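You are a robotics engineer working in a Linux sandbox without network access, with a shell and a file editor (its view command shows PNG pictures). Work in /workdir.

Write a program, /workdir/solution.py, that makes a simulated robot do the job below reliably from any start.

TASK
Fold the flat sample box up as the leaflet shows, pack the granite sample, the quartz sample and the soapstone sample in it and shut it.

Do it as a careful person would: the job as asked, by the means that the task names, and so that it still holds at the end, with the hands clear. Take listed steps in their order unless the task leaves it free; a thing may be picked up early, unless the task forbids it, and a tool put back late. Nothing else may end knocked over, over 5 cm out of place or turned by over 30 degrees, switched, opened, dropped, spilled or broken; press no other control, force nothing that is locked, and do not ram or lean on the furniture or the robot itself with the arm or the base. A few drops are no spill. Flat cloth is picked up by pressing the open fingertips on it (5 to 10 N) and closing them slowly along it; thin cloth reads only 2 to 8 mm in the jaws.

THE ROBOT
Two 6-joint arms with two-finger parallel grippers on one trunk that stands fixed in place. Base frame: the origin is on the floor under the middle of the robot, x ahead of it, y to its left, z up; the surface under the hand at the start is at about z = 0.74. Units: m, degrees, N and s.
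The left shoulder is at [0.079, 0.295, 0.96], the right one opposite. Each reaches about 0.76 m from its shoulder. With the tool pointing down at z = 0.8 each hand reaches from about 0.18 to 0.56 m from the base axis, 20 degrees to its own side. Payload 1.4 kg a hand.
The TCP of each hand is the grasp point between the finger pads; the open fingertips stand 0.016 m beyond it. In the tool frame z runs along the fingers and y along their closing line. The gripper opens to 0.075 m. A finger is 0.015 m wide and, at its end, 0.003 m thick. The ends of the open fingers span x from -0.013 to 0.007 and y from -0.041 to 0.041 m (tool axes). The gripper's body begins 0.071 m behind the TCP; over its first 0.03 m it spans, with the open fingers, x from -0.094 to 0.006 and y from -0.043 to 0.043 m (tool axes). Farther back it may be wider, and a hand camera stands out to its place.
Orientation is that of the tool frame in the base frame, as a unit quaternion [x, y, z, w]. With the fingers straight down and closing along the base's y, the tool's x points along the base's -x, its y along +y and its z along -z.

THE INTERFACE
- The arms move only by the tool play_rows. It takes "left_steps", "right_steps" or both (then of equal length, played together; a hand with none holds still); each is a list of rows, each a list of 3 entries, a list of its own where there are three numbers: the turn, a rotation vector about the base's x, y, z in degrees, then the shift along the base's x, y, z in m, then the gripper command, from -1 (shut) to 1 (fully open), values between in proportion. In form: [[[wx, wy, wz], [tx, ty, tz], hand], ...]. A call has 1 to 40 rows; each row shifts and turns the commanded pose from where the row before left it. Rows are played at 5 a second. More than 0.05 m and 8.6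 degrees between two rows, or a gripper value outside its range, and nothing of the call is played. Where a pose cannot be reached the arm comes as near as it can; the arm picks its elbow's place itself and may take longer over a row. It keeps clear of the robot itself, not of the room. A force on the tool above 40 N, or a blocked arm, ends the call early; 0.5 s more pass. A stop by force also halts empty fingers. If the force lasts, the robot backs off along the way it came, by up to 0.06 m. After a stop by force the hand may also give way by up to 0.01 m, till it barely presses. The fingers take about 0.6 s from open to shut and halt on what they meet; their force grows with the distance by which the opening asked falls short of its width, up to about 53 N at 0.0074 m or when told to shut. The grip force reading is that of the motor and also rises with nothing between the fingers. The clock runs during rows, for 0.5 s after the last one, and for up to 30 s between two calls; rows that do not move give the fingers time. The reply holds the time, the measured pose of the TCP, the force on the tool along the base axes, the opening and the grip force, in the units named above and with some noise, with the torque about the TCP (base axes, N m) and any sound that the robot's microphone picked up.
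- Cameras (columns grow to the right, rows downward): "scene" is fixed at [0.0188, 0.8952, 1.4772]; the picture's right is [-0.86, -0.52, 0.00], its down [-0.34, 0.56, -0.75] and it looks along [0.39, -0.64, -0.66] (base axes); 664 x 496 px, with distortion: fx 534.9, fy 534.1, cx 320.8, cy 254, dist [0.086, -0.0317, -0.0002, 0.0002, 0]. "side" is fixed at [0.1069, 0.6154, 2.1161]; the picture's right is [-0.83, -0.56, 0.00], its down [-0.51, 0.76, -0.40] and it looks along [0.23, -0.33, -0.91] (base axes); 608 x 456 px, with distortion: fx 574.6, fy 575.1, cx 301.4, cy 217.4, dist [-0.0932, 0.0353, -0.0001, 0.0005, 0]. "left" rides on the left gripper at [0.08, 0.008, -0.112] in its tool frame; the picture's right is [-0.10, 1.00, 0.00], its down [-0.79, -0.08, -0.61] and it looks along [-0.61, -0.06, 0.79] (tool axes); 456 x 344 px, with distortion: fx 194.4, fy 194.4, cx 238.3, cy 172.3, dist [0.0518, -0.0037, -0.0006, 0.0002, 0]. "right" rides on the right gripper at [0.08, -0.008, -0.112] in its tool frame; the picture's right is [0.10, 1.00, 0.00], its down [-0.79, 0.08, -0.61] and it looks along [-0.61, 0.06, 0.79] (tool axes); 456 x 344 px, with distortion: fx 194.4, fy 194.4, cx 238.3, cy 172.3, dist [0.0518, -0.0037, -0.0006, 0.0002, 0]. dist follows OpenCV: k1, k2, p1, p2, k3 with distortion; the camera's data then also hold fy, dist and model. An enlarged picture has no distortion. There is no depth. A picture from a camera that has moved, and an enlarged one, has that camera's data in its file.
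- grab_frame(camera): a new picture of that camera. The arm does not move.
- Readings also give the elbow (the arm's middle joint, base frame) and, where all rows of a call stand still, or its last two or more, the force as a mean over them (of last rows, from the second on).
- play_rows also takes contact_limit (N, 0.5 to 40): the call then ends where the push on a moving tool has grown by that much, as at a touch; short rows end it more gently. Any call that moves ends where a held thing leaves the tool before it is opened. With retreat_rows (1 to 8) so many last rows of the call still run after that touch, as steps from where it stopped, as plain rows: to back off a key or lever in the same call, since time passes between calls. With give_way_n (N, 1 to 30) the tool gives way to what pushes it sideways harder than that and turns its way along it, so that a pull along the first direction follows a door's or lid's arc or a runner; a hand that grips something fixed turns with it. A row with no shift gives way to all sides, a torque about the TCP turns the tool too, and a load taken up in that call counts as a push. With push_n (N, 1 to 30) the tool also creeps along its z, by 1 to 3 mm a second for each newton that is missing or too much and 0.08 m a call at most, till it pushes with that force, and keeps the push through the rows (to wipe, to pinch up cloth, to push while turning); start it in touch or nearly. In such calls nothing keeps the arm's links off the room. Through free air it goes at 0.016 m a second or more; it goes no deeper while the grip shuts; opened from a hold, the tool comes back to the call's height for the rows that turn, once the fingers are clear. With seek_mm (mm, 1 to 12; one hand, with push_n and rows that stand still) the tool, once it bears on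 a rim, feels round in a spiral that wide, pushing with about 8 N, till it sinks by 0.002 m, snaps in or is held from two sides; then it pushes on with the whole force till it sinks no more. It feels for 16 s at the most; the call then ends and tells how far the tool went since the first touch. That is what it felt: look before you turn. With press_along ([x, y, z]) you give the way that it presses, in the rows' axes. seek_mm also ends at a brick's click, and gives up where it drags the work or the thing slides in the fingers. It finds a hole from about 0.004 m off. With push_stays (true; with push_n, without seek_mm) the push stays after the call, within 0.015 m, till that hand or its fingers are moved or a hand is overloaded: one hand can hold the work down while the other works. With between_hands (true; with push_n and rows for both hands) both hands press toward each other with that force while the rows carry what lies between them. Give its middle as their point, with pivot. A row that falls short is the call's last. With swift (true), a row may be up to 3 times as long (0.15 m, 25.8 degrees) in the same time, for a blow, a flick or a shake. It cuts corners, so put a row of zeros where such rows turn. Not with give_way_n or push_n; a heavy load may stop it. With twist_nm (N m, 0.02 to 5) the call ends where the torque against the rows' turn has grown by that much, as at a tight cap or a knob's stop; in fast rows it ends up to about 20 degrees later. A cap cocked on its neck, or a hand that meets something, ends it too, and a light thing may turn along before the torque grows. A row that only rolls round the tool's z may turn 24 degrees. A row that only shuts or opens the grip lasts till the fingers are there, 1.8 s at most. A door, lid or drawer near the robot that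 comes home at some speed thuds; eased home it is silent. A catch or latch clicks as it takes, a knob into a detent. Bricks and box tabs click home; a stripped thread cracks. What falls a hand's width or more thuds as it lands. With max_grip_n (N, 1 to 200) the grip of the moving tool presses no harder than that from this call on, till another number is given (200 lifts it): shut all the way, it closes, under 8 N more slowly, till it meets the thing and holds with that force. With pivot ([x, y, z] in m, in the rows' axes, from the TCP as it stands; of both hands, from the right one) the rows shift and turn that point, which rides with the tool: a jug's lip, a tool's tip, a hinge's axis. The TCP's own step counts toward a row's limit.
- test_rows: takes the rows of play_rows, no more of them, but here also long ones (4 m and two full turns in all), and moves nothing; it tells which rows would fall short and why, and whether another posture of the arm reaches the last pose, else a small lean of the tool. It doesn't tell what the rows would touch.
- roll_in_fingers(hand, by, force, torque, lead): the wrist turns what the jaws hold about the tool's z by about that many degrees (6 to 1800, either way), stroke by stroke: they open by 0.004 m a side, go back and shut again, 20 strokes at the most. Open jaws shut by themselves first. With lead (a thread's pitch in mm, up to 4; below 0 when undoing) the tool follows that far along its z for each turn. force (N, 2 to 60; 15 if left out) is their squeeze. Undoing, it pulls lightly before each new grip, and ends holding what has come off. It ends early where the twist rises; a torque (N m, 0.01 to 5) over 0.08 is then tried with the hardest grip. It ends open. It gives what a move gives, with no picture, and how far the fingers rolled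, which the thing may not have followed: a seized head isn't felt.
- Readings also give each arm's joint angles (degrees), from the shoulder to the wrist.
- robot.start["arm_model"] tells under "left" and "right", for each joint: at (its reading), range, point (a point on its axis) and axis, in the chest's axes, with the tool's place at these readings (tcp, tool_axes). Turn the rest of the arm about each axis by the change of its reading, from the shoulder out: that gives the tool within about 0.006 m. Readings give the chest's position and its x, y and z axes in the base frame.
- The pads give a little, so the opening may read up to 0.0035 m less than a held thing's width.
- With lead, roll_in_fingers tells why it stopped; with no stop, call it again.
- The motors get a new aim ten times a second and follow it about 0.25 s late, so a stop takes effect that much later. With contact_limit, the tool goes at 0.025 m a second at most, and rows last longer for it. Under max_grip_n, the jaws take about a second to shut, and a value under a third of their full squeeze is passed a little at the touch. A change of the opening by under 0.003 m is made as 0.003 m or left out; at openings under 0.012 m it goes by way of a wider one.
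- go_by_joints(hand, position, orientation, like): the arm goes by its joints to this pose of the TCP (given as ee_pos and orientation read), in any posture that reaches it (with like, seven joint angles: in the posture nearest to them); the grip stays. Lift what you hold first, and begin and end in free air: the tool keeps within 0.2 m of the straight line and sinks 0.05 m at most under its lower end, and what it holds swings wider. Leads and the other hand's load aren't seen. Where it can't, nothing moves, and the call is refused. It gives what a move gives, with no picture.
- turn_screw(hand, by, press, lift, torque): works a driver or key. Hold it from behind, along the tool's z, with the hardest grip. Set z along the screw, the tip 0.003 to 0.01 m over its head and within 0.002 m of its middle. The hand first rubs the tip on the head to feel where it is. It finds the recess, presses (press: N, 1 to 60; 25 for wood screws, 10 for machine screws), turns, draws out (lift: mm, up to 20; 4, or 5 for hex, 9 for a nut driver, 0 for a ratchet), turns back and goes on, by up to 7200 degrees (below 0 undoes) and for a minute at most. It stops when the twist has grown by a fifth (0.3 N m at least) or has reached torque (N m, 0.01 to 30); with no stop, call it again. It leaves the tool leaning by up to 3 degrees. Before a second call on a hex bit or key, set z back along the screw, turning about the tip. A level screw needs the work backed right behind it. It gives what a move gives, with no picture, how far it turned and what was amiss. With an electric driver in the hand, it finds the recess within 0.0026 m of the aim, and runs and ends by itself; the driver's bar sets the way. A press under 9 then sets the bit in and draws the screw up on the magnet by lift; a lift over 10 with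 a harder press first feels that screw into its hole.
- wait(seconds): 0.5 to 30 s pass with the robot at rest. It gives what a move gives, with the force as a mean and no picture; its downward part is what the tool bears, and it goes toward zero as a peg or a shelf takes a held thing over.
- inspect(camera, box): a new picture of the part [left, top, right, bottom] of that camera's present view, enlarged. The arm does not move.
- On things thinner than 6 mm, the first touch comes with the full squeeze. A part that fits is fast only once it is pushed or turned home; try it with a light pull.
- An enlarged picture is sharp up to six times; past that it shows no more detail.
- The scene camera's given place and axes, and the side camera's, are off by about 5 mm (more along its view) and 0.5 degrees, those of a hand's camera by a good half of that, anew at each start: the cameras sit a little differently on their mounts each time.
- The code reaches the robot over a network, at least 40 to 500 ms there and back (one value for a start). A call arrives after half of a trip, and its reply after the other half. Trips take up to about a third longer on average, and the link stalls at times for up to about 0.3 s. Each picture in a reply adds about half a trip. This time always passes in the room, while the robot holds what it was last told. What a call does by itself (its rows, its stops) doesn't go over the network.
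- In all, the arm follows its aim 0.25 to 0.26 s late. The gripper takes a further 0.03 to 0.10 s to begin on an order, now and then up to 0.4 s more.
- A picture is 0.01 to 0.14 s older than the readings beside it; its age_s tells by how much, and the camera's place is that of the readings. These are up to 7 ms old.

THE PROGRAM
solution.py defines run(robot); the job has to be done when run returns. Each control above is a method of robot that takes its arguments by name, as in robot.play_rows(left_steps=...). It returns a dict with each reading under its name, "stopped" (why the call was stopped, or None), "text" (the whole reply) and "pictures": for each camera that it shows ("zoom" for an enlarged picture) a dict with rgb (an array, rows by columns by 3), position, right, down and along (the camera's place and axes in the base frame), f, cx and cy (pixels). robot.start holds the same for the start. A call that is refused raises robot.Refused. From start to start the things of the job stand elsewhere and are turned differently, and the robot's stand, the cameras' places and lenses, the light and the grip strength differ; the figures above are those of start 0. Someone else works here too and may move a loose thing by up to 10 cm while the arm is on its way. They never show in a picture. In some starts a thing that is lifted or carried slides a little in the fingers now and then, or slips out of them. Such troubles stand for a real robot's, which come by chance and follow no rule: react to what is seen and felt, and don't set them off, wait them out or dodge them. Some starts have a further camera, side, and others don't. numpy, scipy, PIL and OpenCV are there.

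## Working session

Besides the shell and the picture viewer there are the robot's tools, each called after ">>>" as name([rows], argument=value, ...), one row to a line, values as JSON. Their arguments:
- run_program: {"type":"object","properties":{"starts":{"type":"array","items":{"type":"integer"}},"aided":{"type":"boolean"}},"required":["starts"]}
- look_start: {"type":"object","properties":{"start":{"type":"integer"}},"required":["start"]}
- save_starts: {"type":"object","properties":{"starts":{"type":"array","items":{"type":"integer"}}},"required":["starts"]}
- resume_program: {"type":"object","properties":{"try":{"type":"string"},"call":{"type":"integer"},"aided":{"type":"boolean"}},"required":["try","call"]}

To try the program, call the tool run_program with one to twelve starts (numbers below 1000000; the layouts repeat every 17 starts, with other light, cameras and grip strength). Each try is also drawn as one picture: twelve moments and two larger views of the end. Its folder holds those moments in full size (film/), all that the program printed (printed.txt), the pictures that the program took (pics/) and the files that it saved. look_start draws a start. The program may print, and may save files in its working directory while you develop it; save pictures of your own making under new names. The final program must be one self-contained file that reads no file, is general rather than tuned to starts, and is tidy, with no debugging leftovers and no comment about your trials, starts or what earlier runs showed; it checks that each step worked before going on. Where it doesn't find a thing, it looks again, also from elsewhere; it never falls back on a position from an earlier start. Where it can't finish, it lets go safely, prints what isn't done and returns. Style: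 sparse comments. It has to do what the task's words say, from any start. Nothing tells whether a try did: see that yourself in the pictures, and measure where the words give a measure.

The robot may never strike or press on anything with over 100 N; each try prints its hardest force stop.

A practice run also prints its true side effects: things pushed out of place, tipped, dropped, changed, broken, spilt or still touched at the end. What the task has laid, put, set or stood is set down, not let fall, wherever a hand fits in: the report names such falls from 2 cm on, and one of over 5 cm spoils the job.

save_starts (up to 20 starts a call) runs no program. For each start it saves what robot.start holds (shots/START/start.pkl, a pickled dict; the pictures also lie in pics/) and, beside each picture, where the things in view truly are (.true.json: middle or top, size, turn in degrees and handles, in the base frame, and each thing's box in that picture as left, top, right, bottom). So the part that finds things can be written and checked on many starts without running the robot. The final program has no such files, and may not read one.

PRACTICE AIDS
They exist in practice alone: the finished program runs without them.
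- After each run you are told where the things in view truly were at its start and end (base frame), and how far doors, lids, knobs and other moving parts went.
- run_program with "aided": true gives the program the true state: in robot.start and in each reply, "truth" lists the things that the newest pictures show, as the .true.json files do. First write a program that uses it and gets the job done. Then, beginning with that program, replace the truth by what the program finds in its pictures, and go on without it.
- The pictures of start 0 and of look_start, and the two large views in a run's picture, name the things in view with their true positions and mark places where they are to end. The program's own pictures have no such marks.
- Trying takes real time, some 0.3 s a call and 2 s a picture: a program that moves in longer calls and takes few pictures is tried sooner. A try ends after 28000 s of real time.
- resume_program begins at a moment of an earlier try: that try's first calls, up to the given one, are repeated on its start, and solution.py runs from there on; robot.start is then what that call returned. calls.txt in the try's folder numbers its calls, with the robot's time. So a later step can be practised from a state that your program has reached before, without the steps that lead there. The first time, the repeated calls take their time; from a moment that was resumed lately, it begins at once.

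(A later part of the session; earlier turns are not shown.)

```bash
cd /workdir; cat src/a_geom.py src/b_arm.py src/c_card.py
```

```text
"""Fold the flat sample box, pack the three stone samples and shut it."""
import copy
import itertools
import re

import cv2
import numpy as np
from scipy import ndimage
from scipy.sparse import csgraph, csr_matrix
from scipy.spatial.distance import cdist
from scipy.spatial.transform import Rotation

X, Y, Z = np.eye(3)
TABLE = 0.74
SIDE = {'left': -1, 'right': 1}
OTHER = {'left': 'right', 'right': 'left'}


class Trouble(Exception):
    pass


def unit(v):
    v = np.asarray(v, float)
    return v / np.linalg.norm(v, axis=-1, keepdims=True)


def norm(v):
    return np.linalg.norm(v, axis=-1)


def sin(deg):
    return np.sin(np.radians(deg))


def cos(deg):
    return np.cos(np.radians(deg))


def wrap(deg, period=360):
    return (deg + period / 2) % period - period / 2


def rexp(v):
    x, y, z = v
    a = max(np.sqrt(x * x + y * y + z * z), 1e-9)
    K = np.array([[0, -z, y], [z, 0, -x], [-y, x, 0]]) / a
    return np.eye(3) + np.sin(a) * K + (1 - np.cos(a)) * K @ K


def rlog(R):
    return Rotation.from_matrix(R).as_rotvec()


def rot(axis, deg):
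    return rexp(unit(axis) * np.radians(deg))


def frame(z, y):
    z = unit(z)
    y = unit(y - z * (y @ z))
    return np.c_[np.cross(y, z), y, z]


def grid(*axes):
    return np.array(list(itertools.product(*axes)), float)


def inside(poly, P):
    a, b = poly, np.roll(poly, -1, 0)
    x, y = P[:, :1], P[:, 1:2]
    cut = a[:, 0] + (b[:, 0] - a[:, 0]) * (y - a[:, 1]) / (b[:, 1] - a[:, 1] + 1e-12)
    return (((a[:, 1] > y) != (b[:, 1] > y)) & (x < cut)).sum(1) % 2 == 1


DOWN = frame(-Z, Y)


# ---------------------------------------------------------------- arm model

SERVO = np.array([80., 80., 80., 10., 10., 10.])                # N m / rad
GEAR = np.radians([.12, .12, .12, .5, .5, .5])                  # rad / N m, unseen by the motors
PLAY = np.radians([.2, .04, .02, .05, .1, .05])
FRICTION = np.radians([.25, .78, .55, .43, .42, .41])
TIP = 0.016


def hand_blocks(opening):
    """Convex blocks of the gripper in the tool frame, eight corners each."""
    def block(*levels):
        return np.vstack([grid(xs, ys, [z]) for z, xs, ys in levels]) / 1000
    g = opening * 500
    blocks = []
    for s in (1, -1):
        end = (16, (-7, 7), (s * g, s * (g + 3)))
        waist = (-12, (-30, 7), (s * g, s * (g + 7)))
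        root = (-58, (-80, 7), (s * g, s * (g + 23)))
        rack = [(z, (-95, 7), (s * (g - 42), s * (g + 24))) for z in (-58, -72)]
        blocks += [block(end, waist), block(waist, root), block(*rack)]
    blocks.append(block(*[(z, (-94, 7), (-48, 48)) for z in (-71, -90)]))
    blocks.append(block(*[(z, (-74, -14), (-30, 30)) for z in (-90, -195)]))
    blocks.append(block((-92, (-14, 102), (-26, 26)), (-140, (-14, 102), (-26, 26))))
    return blocks


def finger_distance(Q, opening):
    """Rough distance of points in the tool frame from the fingers."""
    x, y, z = Q.T
    width, thickness = (np.interp(z, (-.058, -.012, TIP), size) for size in ((.08, .03, .007), (.023, .007, .003)))
    y = abs(y) - opening / 2
    return np.max([z - TIP, -.06 - z, x - .007, .7 * (-x - width), y - thickness, -y], 0)


def cloud(blocks, spacing=.03):
    points = []
    for b in blocks:
        sizes = [norm(b[4] - b[0]), norm(b[6] - b[4]), norm(b[5] - b[4])]
        w = grid(*[np.linspace(0, 1, int(s / spacing) + 2) for s in sizes])
        w = w[((w == 0) | (w == 1)).any(1)]
        points.append(np.where(grid(*[(0, 1)] * 3)[None], w[:, None], 1 - w[:, None]).prod(2) @ b)
    return np.vstack(points)


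SHUT_CLOUD = cloud(hand_blocks(0))
CLOUD_SPREAD = (cloud(hand_blocks(.05)) - SHUT_CLOUD) / .05


class Arm:
    """Base turn, three pitch joints, wrist yaw and roll."""
    HOME = np.radians([0, 0, 90, 0, 90, 0])

    def __init__(self, start, hand):
        model = start['arm_model'][hand]
        self.joints = [i for i, a in enumerate(model['axis']) if norm(a) > .5]
        chest, origin = np.array(start['chest axes']).T, np.array(start['chest position'])
        self.limits = np.radians(model['range'])[self.joints]
        self.zero = np.radians(model['at'])[self.joints]
        self.points = np.array(model['point'])[self.joints] @ chest.T + origin
        self.axes = unit(np.array(model['axis'])[self.joints]) @ chest.T
        self.p0, self.R0 = chest @ model['tcp'] + origin, chest @ np.array(model['tool_axes']).T
        p, R, P, A = self.chain(self.HOME)
        p[1] = P[:, 1] = P[0, 1]
        self.zero, self.p0, self.R0, self.points, self.axes = self.HOME, p, np.round(R), P, np.round(A)
        self.wrist = self.R0.T @ (np.array([P[4, 0], P[0, 1], P[3, 2]]) - p)
        fore = P[3] - P[2]
        self.lengths = P[2, 2] - P[1, 2], norm(fore), P[4, 0] - P[3, 0]
        self.kink = np.arctan2(fore[2], fore[0])

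    def chain(self, q):
        R, t, P, A = np.eye(3), np.zeros(3), [], []
        for p, a, d in zip(self.points, self.axes, q - self.zero):
            P.append(R @ p + t)
            A.append(R @ a)
            Q = rexp(a * d)
            t, R = R @ (p - Q @ p) + t, R @ Q
        return R @ self.p0 + t, R @ self.R0, np.array(P), np.array(A)

    def fk(self, q):
        return self.chain(q)[:2]

    def ik(self, p, R):
        """Joint angles and the margin (degrees) to the nearest limit, negative when out of reach."""
        l1, l2, l3 = self.lengths
        W, z = p + R @ self.wrist, R[:, 2]
        d = W - self.points[0]
        r = unit([d[0], d[1], 0])
        yaw = np.arcsin(np.clip(z[1] * r[0] - z[0] * r[1], -1, 1))
        pitch = (np.arctan2(-z[2], z @ r) + np.pi / 2) % (2 * np.pi) - np.pi / 2
        a = d @ r - (self.points[1, 0] - self.points[0, 0]) - l3 * np.cos(pitch)
        b = W[2] - self.points[1, 2] + l3 * np.sin(pitch)
        c = (a * a + b * b - l1 * l1 - l2 * l2) / (2 * l1 * l2)
        elbow = np.arccos(np.clip(c, -1, 1))
        q2 = np.arctan2(a, b) - np.arctan2(l2 * np.sin(elbow), l1 + l2 * np.cos(elbow))
        q3 = elbow + self.kink
        n = r * np.sin(pitch) + Z * np.cos(pitch)
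        roll = np.arctan2(n @ R[:, 1], -n @ R[:, 0])
        q = np.array([np.arctan2(r[1], r[0]) * self.axes[0, 2], q2, q3, pitch - q2 - q3 + np.pi / 2,
                      np.pi / 2 + yaw * self.axes[4, 2], roll * self.axes[5, 0]])
        return q, self.margin(q) if c < 1 else min(self.margin(q), 100 * (.92 - c))

    def margin(self, q):
        return np.degrees(min((q - self.limits[:, 0]).min(), (self.limits[:, 1] - q).min(), (q[2] - self.kink - .25) / 2))

    def torque(self, q, pushes):
        """Joint torques for forces that the tool puts on the world, each at a point of the tool."""
        p, R, P, A = self.chain(q)
        return sum(((np.cross(p + R @ at - P, force) * A).sum(1) for at, force in pushes), np.zeros(6))

    def sag(self, q):
        p, R, P, A = self.chain(q)
        W = p + R @ self.wrist
        centres = np.array([P[0], (P[1] + P[2]) / 2, (P[2] + P[3]) / 2, (P[3] + P[4]) / 2, W, W + R @ [.01, 0, .07]])
        weights = np.array([0, 6, 10, 4.5, 4, 7.5])
        moments = np.cumsum((centres * weights[:, None])[::-1], 0)[::-1] - P * np.cumsum(weights[::-1])[::-1, None]
        return GEAR * (moments[:, 0] * A[:, 1] - moments[:, 1] * A[:, 0])

    def link_blocks(self, q):
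        p, R, P, A = self.chain(q)
        W = p + R @ self.wrist
        blocks = []
        for a, b, across, r in ((P[1], P[2], A[1], .045), (P[2], P[3], A[1], .042), (P[3], P[4], A[1], .036),
                                (W, W + A[4] * .09, A[1], .034)):
            e = frame(b - a, across)
            blocks.append(np.vstack([c + grid((-r, r), (-r, r), [0]) @ e.T for c in (a, b)]))
        return blocks

    def link_balls(self, q):
        p, R, P, A = self.chain(q)
        W, base = p + R @ self.wrist, np.r_[P[0, :2], .9]
        links = ((base, P[1], .06, 2), (P[1], P[2], .05, 6), (P[2], P[3], .045, 6), (P[3], P[4], .04, 3),
                 (W, W + A[4] * .07, .038, 3))
        return (np.vstack([np.linspace(a, b, n) for a, b, _, n in links]),
                np.concatenate([np.full(n, r) for _, _, r, n in links]))
# ---------------------------------------------------------------- the blank
# Box frame: u to the right, v toward the lid, origin under the middle of the floor panel.

THICK = 0.003


def cut_pattern():
    def both(half):
        return half + [(-u, v) for u, v in half[::-1]]
    panels = {
        'floor': ('', (0, 0), (1, 0), both([(96.2, -81.5), (96.2, 81.5)])),
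        'front': ('floor', (0, -81.5), (-1, 0), both([(97.7, -125.3), (97.7, -87), (96.2, -81.5)])),
        'top': ('front', (0, -125.3), (-1, 0), both([(93.5, -131.3), (93.5, -125.3)])),
        'inner': ('top', (0, -131.3), (-1, 0),
                  both([(35.5, -173), (38.6, -176), (68.2, -176), (71.3, -173), (90.3, -173), (93.5, -131.3)])),
        'back': ('floor', (0, 81.5), (1, 0), both([(96.2, 81.5), (96.2, 125)])),
        'lid': ('back', (0, 125), (1, 0), both([(92.4, 125), (92.4, 277)])),
        'flap': ('lid', (0, 277), (1, 0), both([(87.3, 277), (75, 311)]))}
    for name, s in SIDE.items():
        for part, parent, pivot, axis, outline in (
                ('', 'floor', (96.2, 0), (0, -s), [(96.2, -78.6), (139, -78.6), (139, 78.6), (96.2, 78.6)]),
                (' front ear', name, (118.5, -78.6), (-1, 0),
                 [(100, -134.3), (127, -134.3), (137, -115), (137, -78.6), (100, -78.6)]),
                (' back ear', name, (118.5, 78.6), (1, 0),
                 [(99.8, 78.6), (137, 78.6), (137, 108), (127, 127.7), (99.8, 127.7)]),
                (' wing', 'lid', (92.4, 205), (0, -s),
                 [(92.4, 130.8), (99.5, 132.3), (105, 135.9), (112, 143.3), (119.4, 154.5), (126.4, 168),
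                  (126.4, 256), (92.4, 270)])):
            panels[name + part] = parent, (s * pivot[0], pivot[1]), axis, [(s * u, v) for u, v in outline][::s]
    names = list(panels)
    parent, pivot, axis, outline = zip(*panels.values())
    return (names, [names.index(p) if p else -1 for p in parent], np.c_[np.array(pivot) / 1000, np.zeros(len(names))],
            np.c_[np.array(axis), np.zeros(len(names))], [np.array(o) / 1000 for o in outline])


NAMES, PARENT, PIVOT, AXIS, OUTLINE = cut_pattern()
PANEL = {name: i for i, name in enumerate(NAMES)}
SLOTS = [np.array([(s * 34.5, -78), (s * 34.5, -73), (s * 71.7, -73), (s * 71.7, -78)][::s]) / 1000 for s in (1, -1)]
LOW, HIGH = (np.array([np.r_[end(o, 0), 0] for o in OUTLINE]) for end in (np.min, np.max))
CARRIED_BY = np.eye(len(NAMES))
for _i in range(1, len(NAMES)):
    CARRIED_BY[_i] += CARRIED_BY[PARENT[_i]]


def rim_pieces(length=.011):
    """Short pieces of all panel borders: panel, middle, outward normal, half length, hinge (0 for a cut edge)."""
    pieces = []
    for i, outline in enumerate(OUTLINE):
        for poly in [outline] + (SLOTS if i == 0 else []):
            for a, b in zip(poly, np.roll(poly, -1, 0)):
                span = norm(b - a)
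                n, t = round(span / length), (b - a) / span
                for k in range(n):
                    p, out = a + (b - a) * (k + .5) / n, np.array([t[1], -t[0]])
                    mates = [max(i, j) for j in range(len(NAMES)) if (PARENT[j] == i or PARENT[i] == j)
                             and inside(OUTLINE[j], (p + out * .0005)[None])[0]]
                    pieces.append((i, np.r_[p, 0], np.r_[out, 0], .4 * span / n, max(mates, default=0)))
    return [np.array(column) for column in zip(*pieces)]


def face_points(spacing=.028, inset=.005):
    """Points spread over the panels: panel and place."""
    points = []
    for i, outline in enumerate(OUTLINE):
        spans = zip(LOW[i, :2] + inset, HIGH[i, :2] - inset)
        P = grid(*[np.linspace(a, b, round((b - a) / spacing) + 1) for a, b in spans], [0])
        points += [(i, p) for p in P[inside(outline, P)]]
    return [np.array(column) for column in zip(*points)]


RIM_PANEL, RIM_POINT, RIM_NORMAL, RIM_HALF, RIM_HINGE = rim_pieces()
FACE_PANEL, FACE_POINT = face_points()


class Box:
    """The card in one state: position (3), tilt (2), yaw and the fold angles, in radians."""

    def __init__(self, state):
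        self.state = np.array(state)
        self.p, self.yaw = self.state[:3], np.degrees(state[5])
        self.R = rexp([state[3], state[4], 0]) @ rexp(Z * state[5])
        self.u, self.v, self.up = self.R.T
        self.angle = dict(zip(NAMES[1:], np.degrees(state[6:])))
        Rs, ts = [self.R], [self.p + self.up * THICK / 2]
        for i in range(1, len(NAMES)):
            R, Q = Rs[PARENT[i]], rexp(AXIS[i] * state[5 + i])
            Rs.append(R @ Q)
            ts.append(ts[PARENT[i]] + R @ (PIVOT[i] - Q @ PIVOT[i]))
        self.Rs, self.ts = np.array(Rs), np.array(ts)
        self.pivots = np.einsum('nij,nj->ni', self.Rs, PIVOT) + self.ts
        self.axes = np.einsum('nij,nj->ni', self.Rs, AXIS)

    def at(self, u, v, z=0.):
        return self.p + self.R @ [u, v, z]

    def on(self, name, u, v, z=0.):
        """A point of the flat pattern as its panel now stands."""
        return self.Rs[PANEL[name]] @ [u, v, z] + self.ts[PANEL[name]]

    def hinge(self, name):
        """Middle and axis of a crease, and the way its panel points when flat."""
        i = PANEL[name]
        return self.pivots[i], self.axes[i], np.cross(self.Rs[PARENT[i]][:, 2], self.axes[i])

    def folded(self, angles):
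        state = self.state.copy()
        for name, deg in angles.items():
            state[5 + PANEL[name]] = np.radians(deg)
        return Box(state)

    def placed(self, p, yaw):
        return Box(np.r_[p[:2], self.state[2:5], np.radians(yaw), self.state[6:]])

    def faces(self):
        return np.einsum('nij,nj->ni', self.Rs[FACE_PANEL], FACE_POINT) + self.ts[FACE_PANEL]

    def rim(self):
        return np.einsum('nij,nj->ni', self.Rs[RIM_PANEL], RIM_POINT) + self.ts[RIM_PANEL]

    def depth(self, eye, rays):
        """Distance along unit rays to the first panel that they meet."""
        nearest = np.full(len(rays), np.inf)
        for R, t, outline in zip(self.Rs, self.ts, OUTLINE):
            e, d = (eye - t) @ R, rays @ R
            s = (np.sign(e[2]) * THICK / 2 - e[2]) / (d[:, 2] + 1e-12)
            flat = e[:2] + d[:, :2] * s[:, None]
            k = np.flatnonzero((s > 0) & (s < nearest) & (flat > outline.min(0)).all(1) & (flat < outline.max(0)).all(1))
            k = k[inside(outline, flat[k])]
            nearest[k] = s[k]
        return nearest

    def distance(self, P):
        """Distances from the points to the card."""
        Q = (P - self.ts[:, None]) @ self.Rs
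        beside = np.maximum(np.maximum(LOW[:, None] - Q, Q - HIGH[:, None]), 0)
        return np.sqrt((beside ** 2).sum(2).min(0)) - THICK / 2
```

```bash
cd /workdir; cat src/d_vision.py src/e_world.py src/e_z_room.py
```

```text
# ---------------------------------------------------------------- pictures

class View:
    """An undistorted picture with its pinhole camera."""

    def __init__(self, picture):
        self.f, self.centre = picture['f'], np.array([picture['cx'], picture['cy']])
        self.p = np.array(picture['position'], float)
        self.R = Rotation.from_matrix(np.c_[picture['right'], picture['down'], picture['along']]).as_matrix()
        rgb = np.ascontiguousarray(picture['rgb'][..., :3])
        self.size = np.array(rgb.shape[1::-1])
        self.blind = np.zeros(rgb.shape[:2], np.uint8)
        if picture.get('dist') is not None:
            K = np.array([[self.f, 0, self.centre[0]], [0, self.f, self.centre[1]], [0, 0, 1]])
            lens = K.copy()
            lens[1, 1] = picture.get('fy', self.f)
            maps = cv2.initUndistortRectifyMap(lens, np.array(picture['dist']), None, K, tuple(self.size), cv2.CV_32FC1)
            rgb = cv2.remap(rgb, *maps, cv2.INTER_CUBIC, borderMode=cv2.BORDER_REPLICATE)
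            self.blind = cv2.remap(self.blind, *maps, cv2.INTER_NEAREST, borderValue=1)
        self.rgb = rgb
        soft = cv2.GaussianBlur(rgb.astype(np.float32), (0, 0), .6)
        self.light = np.log(soft.mean(2) + 25)
        self.warmth = (soft[..., 0] - soft[..., 2]) / (soft.sum(2) + 120)
        self.table = np.zeros(3)

    def colours(self, blur):
        """Brightness, redness and greenness, relative to the table's."""
        tone = np.log(cv2.GaussianBlur(self.rgb.astype(np.float32), (0, 0), blur) + 25)
        return (tone @ np.array([[1 / 3, 1, -.5], [1 / 3, 0, 1], [1 / 3, -1, -.5]]) - self.table).astype(np.float32)

    def cardness(self):
        return np.clip((self.colours(1)[..., 1] - .17) / .05, -1, 1) * (self.blind == 0)

    def stoneness(self):
        colours = self.colours(.8)
        return np.clip(np.minimum((.28 - colours[..., 1]) / .1, (off_table(colours) - .9) / .6), 0, 1)

    def read(self, image, P):
        """An image's values at points in space; zero where they are not in view."""
        values = self.sample(image, self.project(P))
        return (values.T * self.sees(P).T).T

    def project(self, P):
        Q = (P - self.p) @ self.R
        return Q[..., :2] / np.maximum(Q[..., 2:], .01) * self.f + self.centre

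    def rays(self, uv):
        return unit(np.c_[(uv - self.centre) / self.f, np.ones(len(uv))]) @ self.R.T

    def sample(self, image, uv):
        count = uv.size // 2
        flat = np.resize(uv.astype(np.float32), (count // 1000 + 1, 1000, 2))
        values = cv2.remap(image, flat, None, cv2.INTER_LINEAR, borderMode=cv2.BORDER_REPLICATE)
        return values.reshape(-1, *image.shape[2:])[:count].reshape(uv.shape[:-1] + image.shape[2:])

    def sees(self, P):
        uv = self.project(P)
        ok = ((P - self.p) @ self.R[:, 2] > .03) & (uv > 3).all(-1) & (uv < self.size - 4).all(-1)
        i = np.clip(uv, 0, self.size - 1).astype(int)
        return ok & (self.blind[i[..., 1], i[..., 0]] == 0)

    def cover(self, blocks, pad):
        for block in blocks:
            depth = (block - self.p) @ self.R[:, 2]
            if depth.max() > .02:
                hull = cv2.convexHull(np.clip(self.project(block), -9000, 9000).astype(np.int32))
                cv2.fillConvexPoly(self.blind, hull, 1)
                cv2.polylines(self.blind, [hull], True, 1, int(2 * pad * self.f / max(depth.mean(), .1)) + 1)

    def across(self, P, along, outward):
        """Picture normals of edges, and how a shift of their points shows along those."""
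        uv = self.project(P)
        t = unit(self.project(P + along * 1e-4) - uv + 1e-9)
        n = np.c_[t[:, 1], -t[:, 0]]
        Q = (P - self.p) @ self.R
        gain = np.c_[n, -(n * Q[:, :2]).sum(1) / Q[:, 2]] @ self.R.T * (self.f / Q[:, 2:])
        flip = np.where((gain * outward).sum(1) < 0, -1, 1)[:, None]
        return uv, n * flip, gain * flip


def off_table(colours):
    """Below 1 for the table's colour, in light or shade."""
    light, red, green = np.moveaxis(colours, -1, 0)
    return np.sqrt((red / .05) ** 2 + (green / .022) ** 2 + (np.maximum(np.maximum(light - .07, -.8 - light), 0) / .08) ** 2)


def peaks(response, offsets, reach):
    """Best peak of each row near offset zero: its place and strength."""
    j = (response[:, 1:-1] * np.exp(-.5 * (offsets[1:-1] / reach[:, None]) ** 2)).argmax(1) + 1
    i = np.arange(len(j))
    a, b, c = response[i, j - 1], response[i, j], response[i, j + 1]
    fine = np.clip((a - c) / np.minimum(a - 2 * b + c, -1e-6), -1, 1) / 2
    return offsets[j] + fine * (offsets[1] - offsets[0]), b


def finger_outline(hand, opening):
    """Silhouette of the gripper as its own camera sees it: points, directions, outward normals."""
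    g, k = opening * 500, -SIDE[hand]
    lines = [((-.45, -k * 22, -71.5), (-.45, -k * 6, -71.5), (0, 0, 1))]
    for s in (1, -1):
        lines += [((-14.75, s * g, 4), (-37.1, s * g, -30), (-1, 0, 1)),
                  ((7, s * (g + 1.44), 12), (7, s * (g + 4.86), -6), (0, s, 0)),
                  ((7, s * (g + 7.77), -18), (7, s * (g + 17.84), -42), (0, s, 0)),
                  ((4.25, s * (g + 1.2), 16), (4.25, s * (g + 1.8), 16), (0, 0, 1))]
    a, b, n = np.repeat(np.array(lines), 5, 0).transpose(1, 0, 2)
    return (a + (b - a) * np.tile(np.linspace(0, 1, 5), len(lines))[:, None]) / 1000, unit(b - a), n


# ---------------------------------------------------------------- estimation

class World:
    """Kalman estimate of the arms' and cameras' errors together with the state of the box."""
    SLOT = {'left': 0, 'right': 15, 'scene': 30, 'side': 36}
    BOX = 42
    JITTER = np.r_[[.0008] * 3, np.radians([.2] * 3)]

    def __init__(self, arms, postures):
        self.arms = arms
        self.x = np.zeros(self.BOX + 5 + len(NAMES))
        arm = np.r_[np.radians([.7, 1, 1.3, 3, 1.8, 1.8]), [.006] * 3, [.0035] * 3, np.radians([.3] * 3)]
        fixed = np.r_[[.007] * 3, np.radians([.5] * 3)]
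        root = np.diag(np.r_[arm, arm, fixed, fixed, np.full(5 + len(NAMES), 1e-4)])
        for hand, q in postures.items():
            k = self.SLOT[hand]
            p, _, P, A = arms[hand].chain(q)
            root[k + 6:k + 9, k:k + 6] = -np.cross(A, p - P).T * arm[:6]
        self.cov = root @ root.T
        self.x[self.BOX + 2] = TABLE

    @property
    def box(self):
        return Box(self.x[self.BOX:])

    def loosen(self, index, sigma, value=None):
        i = self.BOX + index
        if value is not None:
            self.x[i] = value
            self.cov[i, :] = self.cov[:, i] = 0
        self.cov[i, i] += sigma ** 2

    def disturb(self, shift=.006, yaw=3.):
        for i, sigma in ((0, shift), (1, shift), (5, np.radians(yaw))):
            self.loosen(i, sigma)

    def expect(self, name, deg, sigma):
        self.loosen(5 + PANEL[name], np.radians(sigma), np.radians(deg))

    def put(self, p, yaw, shift=.01, turn=3.):
        for i, (value, sigma) in enumerate(zip([p[0], p[1], TABLE, 0, 0, np.radians(yaw)],
                                               [shift, shift, 1e-4, 1e-4, 1e-4, np.radians(turn)])):
            self.loosen(i, sigma, value)

    def tool(self, hand, q, x=None):
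        """True pose of the tool, from joint angles that already allow for sag and play."""
        e = (self.x if x is None else x)[self.SLOT[hand]:]
        p, R = self.arms[hand].fk(q + e[:6])
        return p + e[6:9], R

    def joints(self, hand, p, R):
        e = self.x[self.SLOT[hand]:]
        q, margin = self.arms[hand].ik(p - e[6:9], R)
        return q - e[:6], min(margin, self.arms[hand].margin(q - e[:6]))

    def camera(self, view, x):
        e = x[self.SLOT[view.name]:]
        p, R = view.mount
        if view.name not in SIDE:
            return p + e[:3], rexp(e[3:6]) @ R
        tp, tR = self.tool(view.name, view.postures[view.name][0], x)
        return tp + tR @ (p + e[9:12]), tR @ rexp(e[12:15]) @ R

    def aim(self, view):
        """Give the view its estimated camera pose and mask the arms out."""
        view.p, view.R = self.camera(view, self.x)
        for hand, (q, opening) in view.postures.items():
            p, R = self.tool(hand, q)
            own = hand == view.name
            view.cover([b @ R.T + p for b in hand_blocks(opening)[:7 if own else 9]], .003 if own else .008)
            if not own:
                view.cover(self.arms[hand].link_blocks(q), .012)
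        return view

    def sensitivity(self, view):
        G = np.zeros((6, len(self.x)))
        p, R = self.camera(view, self.x)
        k = self.SLOT[view.name]
        for i in range(k, k + (15 if view.name in SIDE else 6)):
            x = self.x.copy()
            x[i] += 1e-5
            p1, R1 = self.camera(view, x)
            G[:, i] = np.r_[p1 - p, rlog(R1 @ R.T)] / 1e-5
        return G

    def fit_mount(self, view, opening):
        """Find the hand camera on its mount from the outline of the fingers in a mean picture."""
        P, along, out = finger_outline(view.name, opening)
        k = slice(self.SLOT[view.name] + 9, self.SLOT[view.name] + 15)
        prior, e = np.linalg.inv(self.cov[k, k]), self.x[k].copy()
        for reach in (14, 10, 6, 3, 2):
            view.p, view.R = view.mount[0] + e[:3], rexp(e[3:]) @ view.mount[1]
            uv, n, gain = view.across(P, along, out)
            s = np.arange(-reach - 1, reach + 1.1, .5)
            f = np.exp(view.sample(view.light, uv[:, None] + s[:, None] * n[:, None]))
            off, strength = peaks(f[:, 4:] - f[:, :-4], s[2:-2], np.full(len(P), 2. * reach))
            J, d = -np.c_[gain, np.cross(P - view.p, gain)], np.zeros(6)
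            for scale in (reach, reach / 2, reach / 3, reach / 3):
                w = (strength > 12) / (1 + ((off - J @ d) / scale) ** 2) ** 2 / 4
                info = J.T @ (J * w[:, None])
                d = np.linalg.solve(info + prior, J.T @ (w * off) - prior @ (e - self.x[k]))
            e += d
        if w.mean() > .1:
            self.x[k], self.cov[k, k] = e, np.linalg.inv(info + prior)

    def fit(self, views, stages=(2.5, 1.6, .9, .45, .2, .05)):
        """Pull the estimate onto the card's edges in the views; tells the share of edges found."""
        n = len(self.x)
        cov = np.zeros((n + 6 * len(views),) * 2)
        cov[:n, :n] = self.cov
        cov[n:, n:] = np.diag(np.concatenate([self.JITTER ** 2 * (1 if v.name in SIDE else .01) for v in views]))
        start = np.r_[self.x, np.zeros(6 * len(views))]
        prior, y = np.linalg.inv(cov), start.copy()
        gains = [self.sensitivity(v) for v in views]
        for stage in stages:
            box, rows = Box(y[self.BOX:n]), []
            for k, (view, G) in enumerate(zip(views, gains)):
                jitter = slice(n + 6 * k, n + 6 * k + 6)
                p, R = self.camera(view, y)
                view.p, view.R = p + y[jitter][:3], rexp(y[jitter][3:]) @ R
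                edges = Edges(view, box)
                J = np.zeros((len(edges.P), len(y)))
                J[:, :n], J[:, jitter] = edges.by_camera @ G, edges.by_camera
                J[:, self.BOX:n] = edges.by_box
                reach = stage * np.sqrt(((J @ cov) * J).sum(1)) + 2.5 * edges.sigma
                rows.append((J, reach, edges.sigma, *edges.search(reach)))
            J, reach, sigma, off, found = (np.concatenate(c) for c in zip(*rows))
            d = np.zeros(len(y))
            for share in (.8, .5, .3, .2, .2):
                w = found / (1 + ((off - J @ d) / np.maximum(share * reach, 1.5 * sigma)) ** 2) ** 2
                info = J.T @ (J * (w / (4 * sigma ** 2))[:, None])
                d = np.linalg.solve(info + prior, J.T @ (w * off / (4 * sigma ** 2)) - prior @ (y - start))
            y += d
        self.x, self.cov = y[:n], np.linalg.inv(info + prior)[:n, :n]
        self.cov = (self.cov + self.cov.T) / 2
        return (w > .4).sum() / max(len(w), 1)

    def trial(self, views, shapes, pose=None):
        """What a fit would give, begun from a pose and from the best of the shapes: share, state and covariance."""
        trials, shape = [], {}
        for _ in range(2):
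            other = copy.copy(self)
            other.x, other.cov = self.x.copy(), self.cov.copy()
            if pose:
                other.put(*pose)
            for name, deg in shape.items():
                other.expect(name, deg, 5)
            trials.append((other.fit(views), other.x, other.cov))
            if shape or not shapes:
                break
            scores = rate_shapes(views, other.box, [{name: other.box.angle[name] for name in shapes[0]}] + shapes)
            self.scores = scores[0], scores[1:].max(), shapes[scores[1:].argmax()]  #dbg
            if scores.max() < scores[0] + 7:
                break
            shape = shapes[scores.argmax() - 1]
        for view in views:
            view.p, view.R = self.camera(view, self.x)
        return trials[-1]

    def near(self, views, p, yaw):
        steps = np.arange(-.03, .031, .005)
        return find_card(views, self.box, p + grid(steps, steps, [0]), yaw + np.arange(-9, 10, 3))

    def accept(self, views, trial):
        """Take a fit over if the views bear it out."""
        self.share = trial[0]  #dbg
        if trial[0] > .3:
            self.x, self.cov = trial[1:]
            for view in views:
                view.p, view.R = self.camera(view, self.x)
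        return trial[0] > .3

    def update(self, views, shapes=()):
        best = self.trial(views, shapes)
        if best[0] < .47:
            other = self.trial(views, shapes, self.near(views, self.box.p, self.box.yaw))
            best = other if other[0] > best[0] + .07 else best
        return self.accept(views, best)


class Edges:
    """The pieces of the card's rim that a view should show."""

    def __init__(self, view, box):
        R = box.Rs[RIM_PANEL]
        P, out = box.rim(), np.einsum('nij,nj->ni', R, RIM_NORMAL)
        ray = unit(P - view.p)
        face = R[:, :, 2] * -np.sign((R[:, :, 2] * ray).sum(1))[:, None]
        P = P + face * THICK / 2
        along = np.cross(out, face)
        ok = view.sees(P) & ((RIM_HINGE == 0) | (abs(box.state[5 + RIM_HINGE]) > .5)) & (abs((along * ray).sum(1)) < .95)
        ok[ok] = box.depth(view.p, unit(P[ok] - view.p)) > norm(P[ok] - view.p) - .004
        self.view, self.index = view, np.flatnonzero(ok)
        self.P, out, face, along = P[ok], out[ok], face[ok], along[ok]
        self.uv, self.n, gain = view.across(self.P, along, out)
        self.half = view.project(self.P + along * RIM_HALF[ok, None]) - self.uv
        self.cut = np.maximum(-(gain * face).sum(1) * THICK, 0) * (RIM_HINGE[ok] == 0)
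        scale = norm(gain)
        self.free = np.isinf(box.depth(view.p, view.rays(self.uv + self.n * (self.cut + .0035 * scale)[:, None])))
        self.sigma = np.hypot(.35, scale * np.where(RIM_HINGE[ok] == 0, .0005, .001))
        self.by_camera = -np.c_[gain, np.cross(self.P - view.p, gain)]
        turns = (np.cross(self.P[:, None] - box.pivots, gain[:, None]) * box.axes).sum(2) * CARRIED_BY[RIM_PANEL[ok]]
        self.by_box = np.c_[gain, np.cross(self.P - box.p, gain), turns[:, 1:]]

    def response(self, span):
        s = np.arange(-span - 1.5, span + 1.6, .5)
        uv = (self.uv[:, None, None] + s[:, None, None] * self.n[:, None, None]
              + np.linspace(-1, 1, 4)[:, None] * self.half[:, None, None])
        warmth, light = (self.view.sample(image, uv).mean(2) for image in (self.view.warmth, self.view.light))
        clear = self.view.sample(self.view.blind, uv[:, 3:-3, 0]) == 0
        dw, dl = warmth[:, :-6] - warmth[:, 6:], light[:, :-6] - light[:, 6:]
        inner = np.where(self.cut[:, None] > 1, dl, abs(dl)) / .12
        step = np.interp(light[:, :-6] + light[:, 6:], 2 * np.log([245, 268]), (.04, .016))     # glare flattens colours
        return s[3:-3], np.where(self.free[:, None], dw / step, inner) * clear

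    def search(self, reach):
        if not len(reach):
            return reach, reach
        offsets, response = self.response(np.ceil(min(reach.max(), 80)))
        off, strength = peaks(response * (abs(offsets) < reach[:, None] + 1), offsets, reach)
        return off, (strength > 1) * 1.


def rate_shapes(views, box, shapes):
    """How well each set of fold angles explains the edges and the card's colour in the views."""
    moving = CARRIED_BY[:, [PANEL[name] for name in shapes[0]]].any(1)
    boxes, scores = [box.folded(shape) for shape in shapes], np.zeros(len(shapes))
    P = np.vstack([b.faces()[moving[FACE_PANEL]] for b in boxes])
    P = P[np.unique(np.round(P / .008), axis=0, return_index=True)[1]]
    for view in views:
        card, rays = view.read(view.cardness(), P), unit(P - view.p)
        for i, b in enumerate(boxes):
            edges = Edges(view, b)
            found = edges.search(2.5 * edges.sigma)[1][moving[RIM_PANEL[edges.index]]]
            scores[i] += (found - .4).sum() + .5 * (card * np.isfinite(b.depth(view.p, rays))).sum() * moving[RIM_PANEL].sum() / len(P)
    return scores
# ---------------------------------------------------------------- finding things

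def table_colour(views):
    """The table's colour for one camera, from its wide views."""
    P = grid(np.arange(.25, .65, .01), np.arange(-.3, .7, .01), [TABLE])
    C = np.vstack([(v.read(v.colours(1.5), P) + v.table)[v.sees(P)] for v in views])
    if len(C) < 100:
        return None
    C = C[abs(C[:, 1] - np.percentile(C[:, 1], 15)) < .035]
    C = C[abs(C[:, 2] - np.median(C[:, 2])) < .03]
    return np.r_[np.percentile(C[:, 0], 65), np.median(C[:, 1:], 0)]


def find_card(views, box, centres, yaws):
    """The place and turn at which the box's panels cover the most card colour."""
    images, P = [v.cardness() for v in views], box.faces() - box.p
    scores = [sum(v.read(image, centres[:, None] + P @ rot(Z, yaw - box.yaw).T).sum(1) for v, image in zip(views, images))
              for yaw in yaws]
    j, i = np.unravel_index(np.argmax(scores), np.shape(scores))
    return centres[i], yaws[j]


class Room:
    """What stands on the table: all space through which no camera sees the bare table or the blank."""
    CORNER, CELL, SHAPE = np.array([.25, -.32, TABLE + .005]), .01, (60, 100, 30)

    def __init__(self, views, box):
        P = self.CORNER + np.moveaxis(np.indices(self.SHAPE), 0, -1) * self.CELL
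        clear = np.zeros(self.SHAPE)
        for view in views:
            bare = (off_table(view.colours(1.5)) < 1).astype(np.uint8)
            for name, outline in zip(NAMES, OUTLINE):
                corners = view.project(np.array([box.on(name, *p) for p in outline])).astype(np.int32)
                cv2.fillPoly(bare, [np.clip(corners, -9000, 9000)], 1)
            bare = cv2.morphologyEx(cv2.medianBlur(bare, 5), cv2.MORPH_CLOSE, np.ones((7, 7)))
            clear += view.read(cv2.erode(bare, np.ones((3, 3))).astype(np.float32), P)
        taken = np.cumprod(clear < [1.5] + [.5] * (self.SHAPE[2] - 1), 2) > 0
        self.footprint = ndimage.binary_opening(taken[..., 0], np.ones((3, 3)))
        # The leaflet's stand leans back, which hides the space over its foot from every camera.
        depth = np.zeros(self.SHAPE[:2])
        for i, row in enumerate(self.footprint):
            depth[i] = (depth[i - 1] + 1) * row
        taken &= (np.arange(self.SHAPE[2]) < 3 + 1.5 * depth[..., None]) & self.footprint[..., None]
        labels = ndimage.label(self.footprint)[0]
        tall = np.isin(labels, labels[taken[..., 19]])[..., None]
        low = np.arange(self.SHAPE[2]) < 4
        self.fields = [ndimage.distance_transform_edt(~(taken & kept)) * self.CELL if (taken & kept).any()
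                       else np.ones(self.SHAPE) for kept in (tall | low, tall)]

    def distance(self, P, tall=False):
        cell = (P - self.CORNER) / self.CELL
        i = np.clip(np.round(cell), 0, np.array(self.SHAPE) - 1).astype(int)
        return np.hypot(self.fields[tall][i[..., 0], i[..., 1], i[..., 2]], norm(cell - i) * self.CELL) - self.CELL / 2


STONE = np.array([.042, .1, .02])
TINTS = {'granite': (-.35, .07, -.03), 'quartz': (.3, .08, -.03), 'soapstone': (-.2, -.03, .14)}


class Stone:
    """A sample lying flat: the middle of its underside and the heading of its short side."""

    def __init__(self, p, yaw, score=1.):
        self.p, self.yaw, self.score = p, yaw, score

    def points(self, across, along, up=(1,)):
        return self.p + (grid(across, along, up) * STONE) @ rot(Z, self.yaw).T

    def unlike(self, name, views):
        P = self.points(np.linspace(-.25, .25, 4), np.linspace(-.28, .28, 6))
        colours = np.vstack([v.read(v.colours(1), P)[v.sees(P)] for v in views])
        return norm((np.median(colours, 0) - TINTS[name]) / (.3, .15, .05))


def find_stones(views, places, yaws, slack=.005):
    """Stones among the given places and turns, best first."""
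    images = [v.stoneness() for v in views]
    tops = places + Z * STONE[2]
    places = places[sum(v.read(image - .4, tops) for v, image in zip(views, images)) > 0]
    long, short = grid((-1, 1), np.linspace(-.8, .8, 6), [0]), grid(np.linspace(-.6, .6, 4), (-1, 1), [0])
    found = []
    for yaw in yaws:
        R = rot(Z, yaw)
        border = places[:, None] + np.vstack([long, short]) * STONE / 2 @ R.T + Z * STONE[2]
        out = np.vstack([long * X, short * Y]) @ R.T
        score, seen = np.zeros((2, len(places)))
        for view, image in zip(views, images):
            flank = ((view.p - places) @ out.T > 0)[..., None] * Z * STONE[2]
            inner, outer = border - out * slack, border + out * slack - flank
            ok = view.sees(inner) & view.sees(outer)
            score += ((view.read(image, inner) - view.read(image, outer)) * ok).mean(1)
            seen += ok.mean(1)
        score /= seen + .25
        found += [Stone(places[i], yaw, score[i]) for i in np.flatnonzero(score > .25)]
    stones = []
    while found:
        best = max(found, key=lambda s: s.score)
        R = rot(Z, best.yaw)
        close = (abs((np.array([s.p for s in found]) - best.p) @ R)[:, :2] < (.036, .07)).all(1)
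        near = [s for s, c in zip(found, close) if c and s.score > best.score - .025]
        found = [s for s, c in zip(found, close) if not c]
        stones.append(Stone(np.mean([s.p for s in near], 0), best.yaw + np.mean([wrap(s.yaw - best.yaw, 180) for s in near]),
                            best.score))
    return stones


def refine_stone(views, stone, reach=.012, turn=10):
    steps = np.arange(-reach, reach + .001, .002)
    places = grid(stone.p[0] + steps, stone.p[1] + steps, stone.p[2:])
    return next(iter(find_stones(views, places, stone.yaw + np.arange(-turn, turn + 1, 2.5), .003)), None)
```

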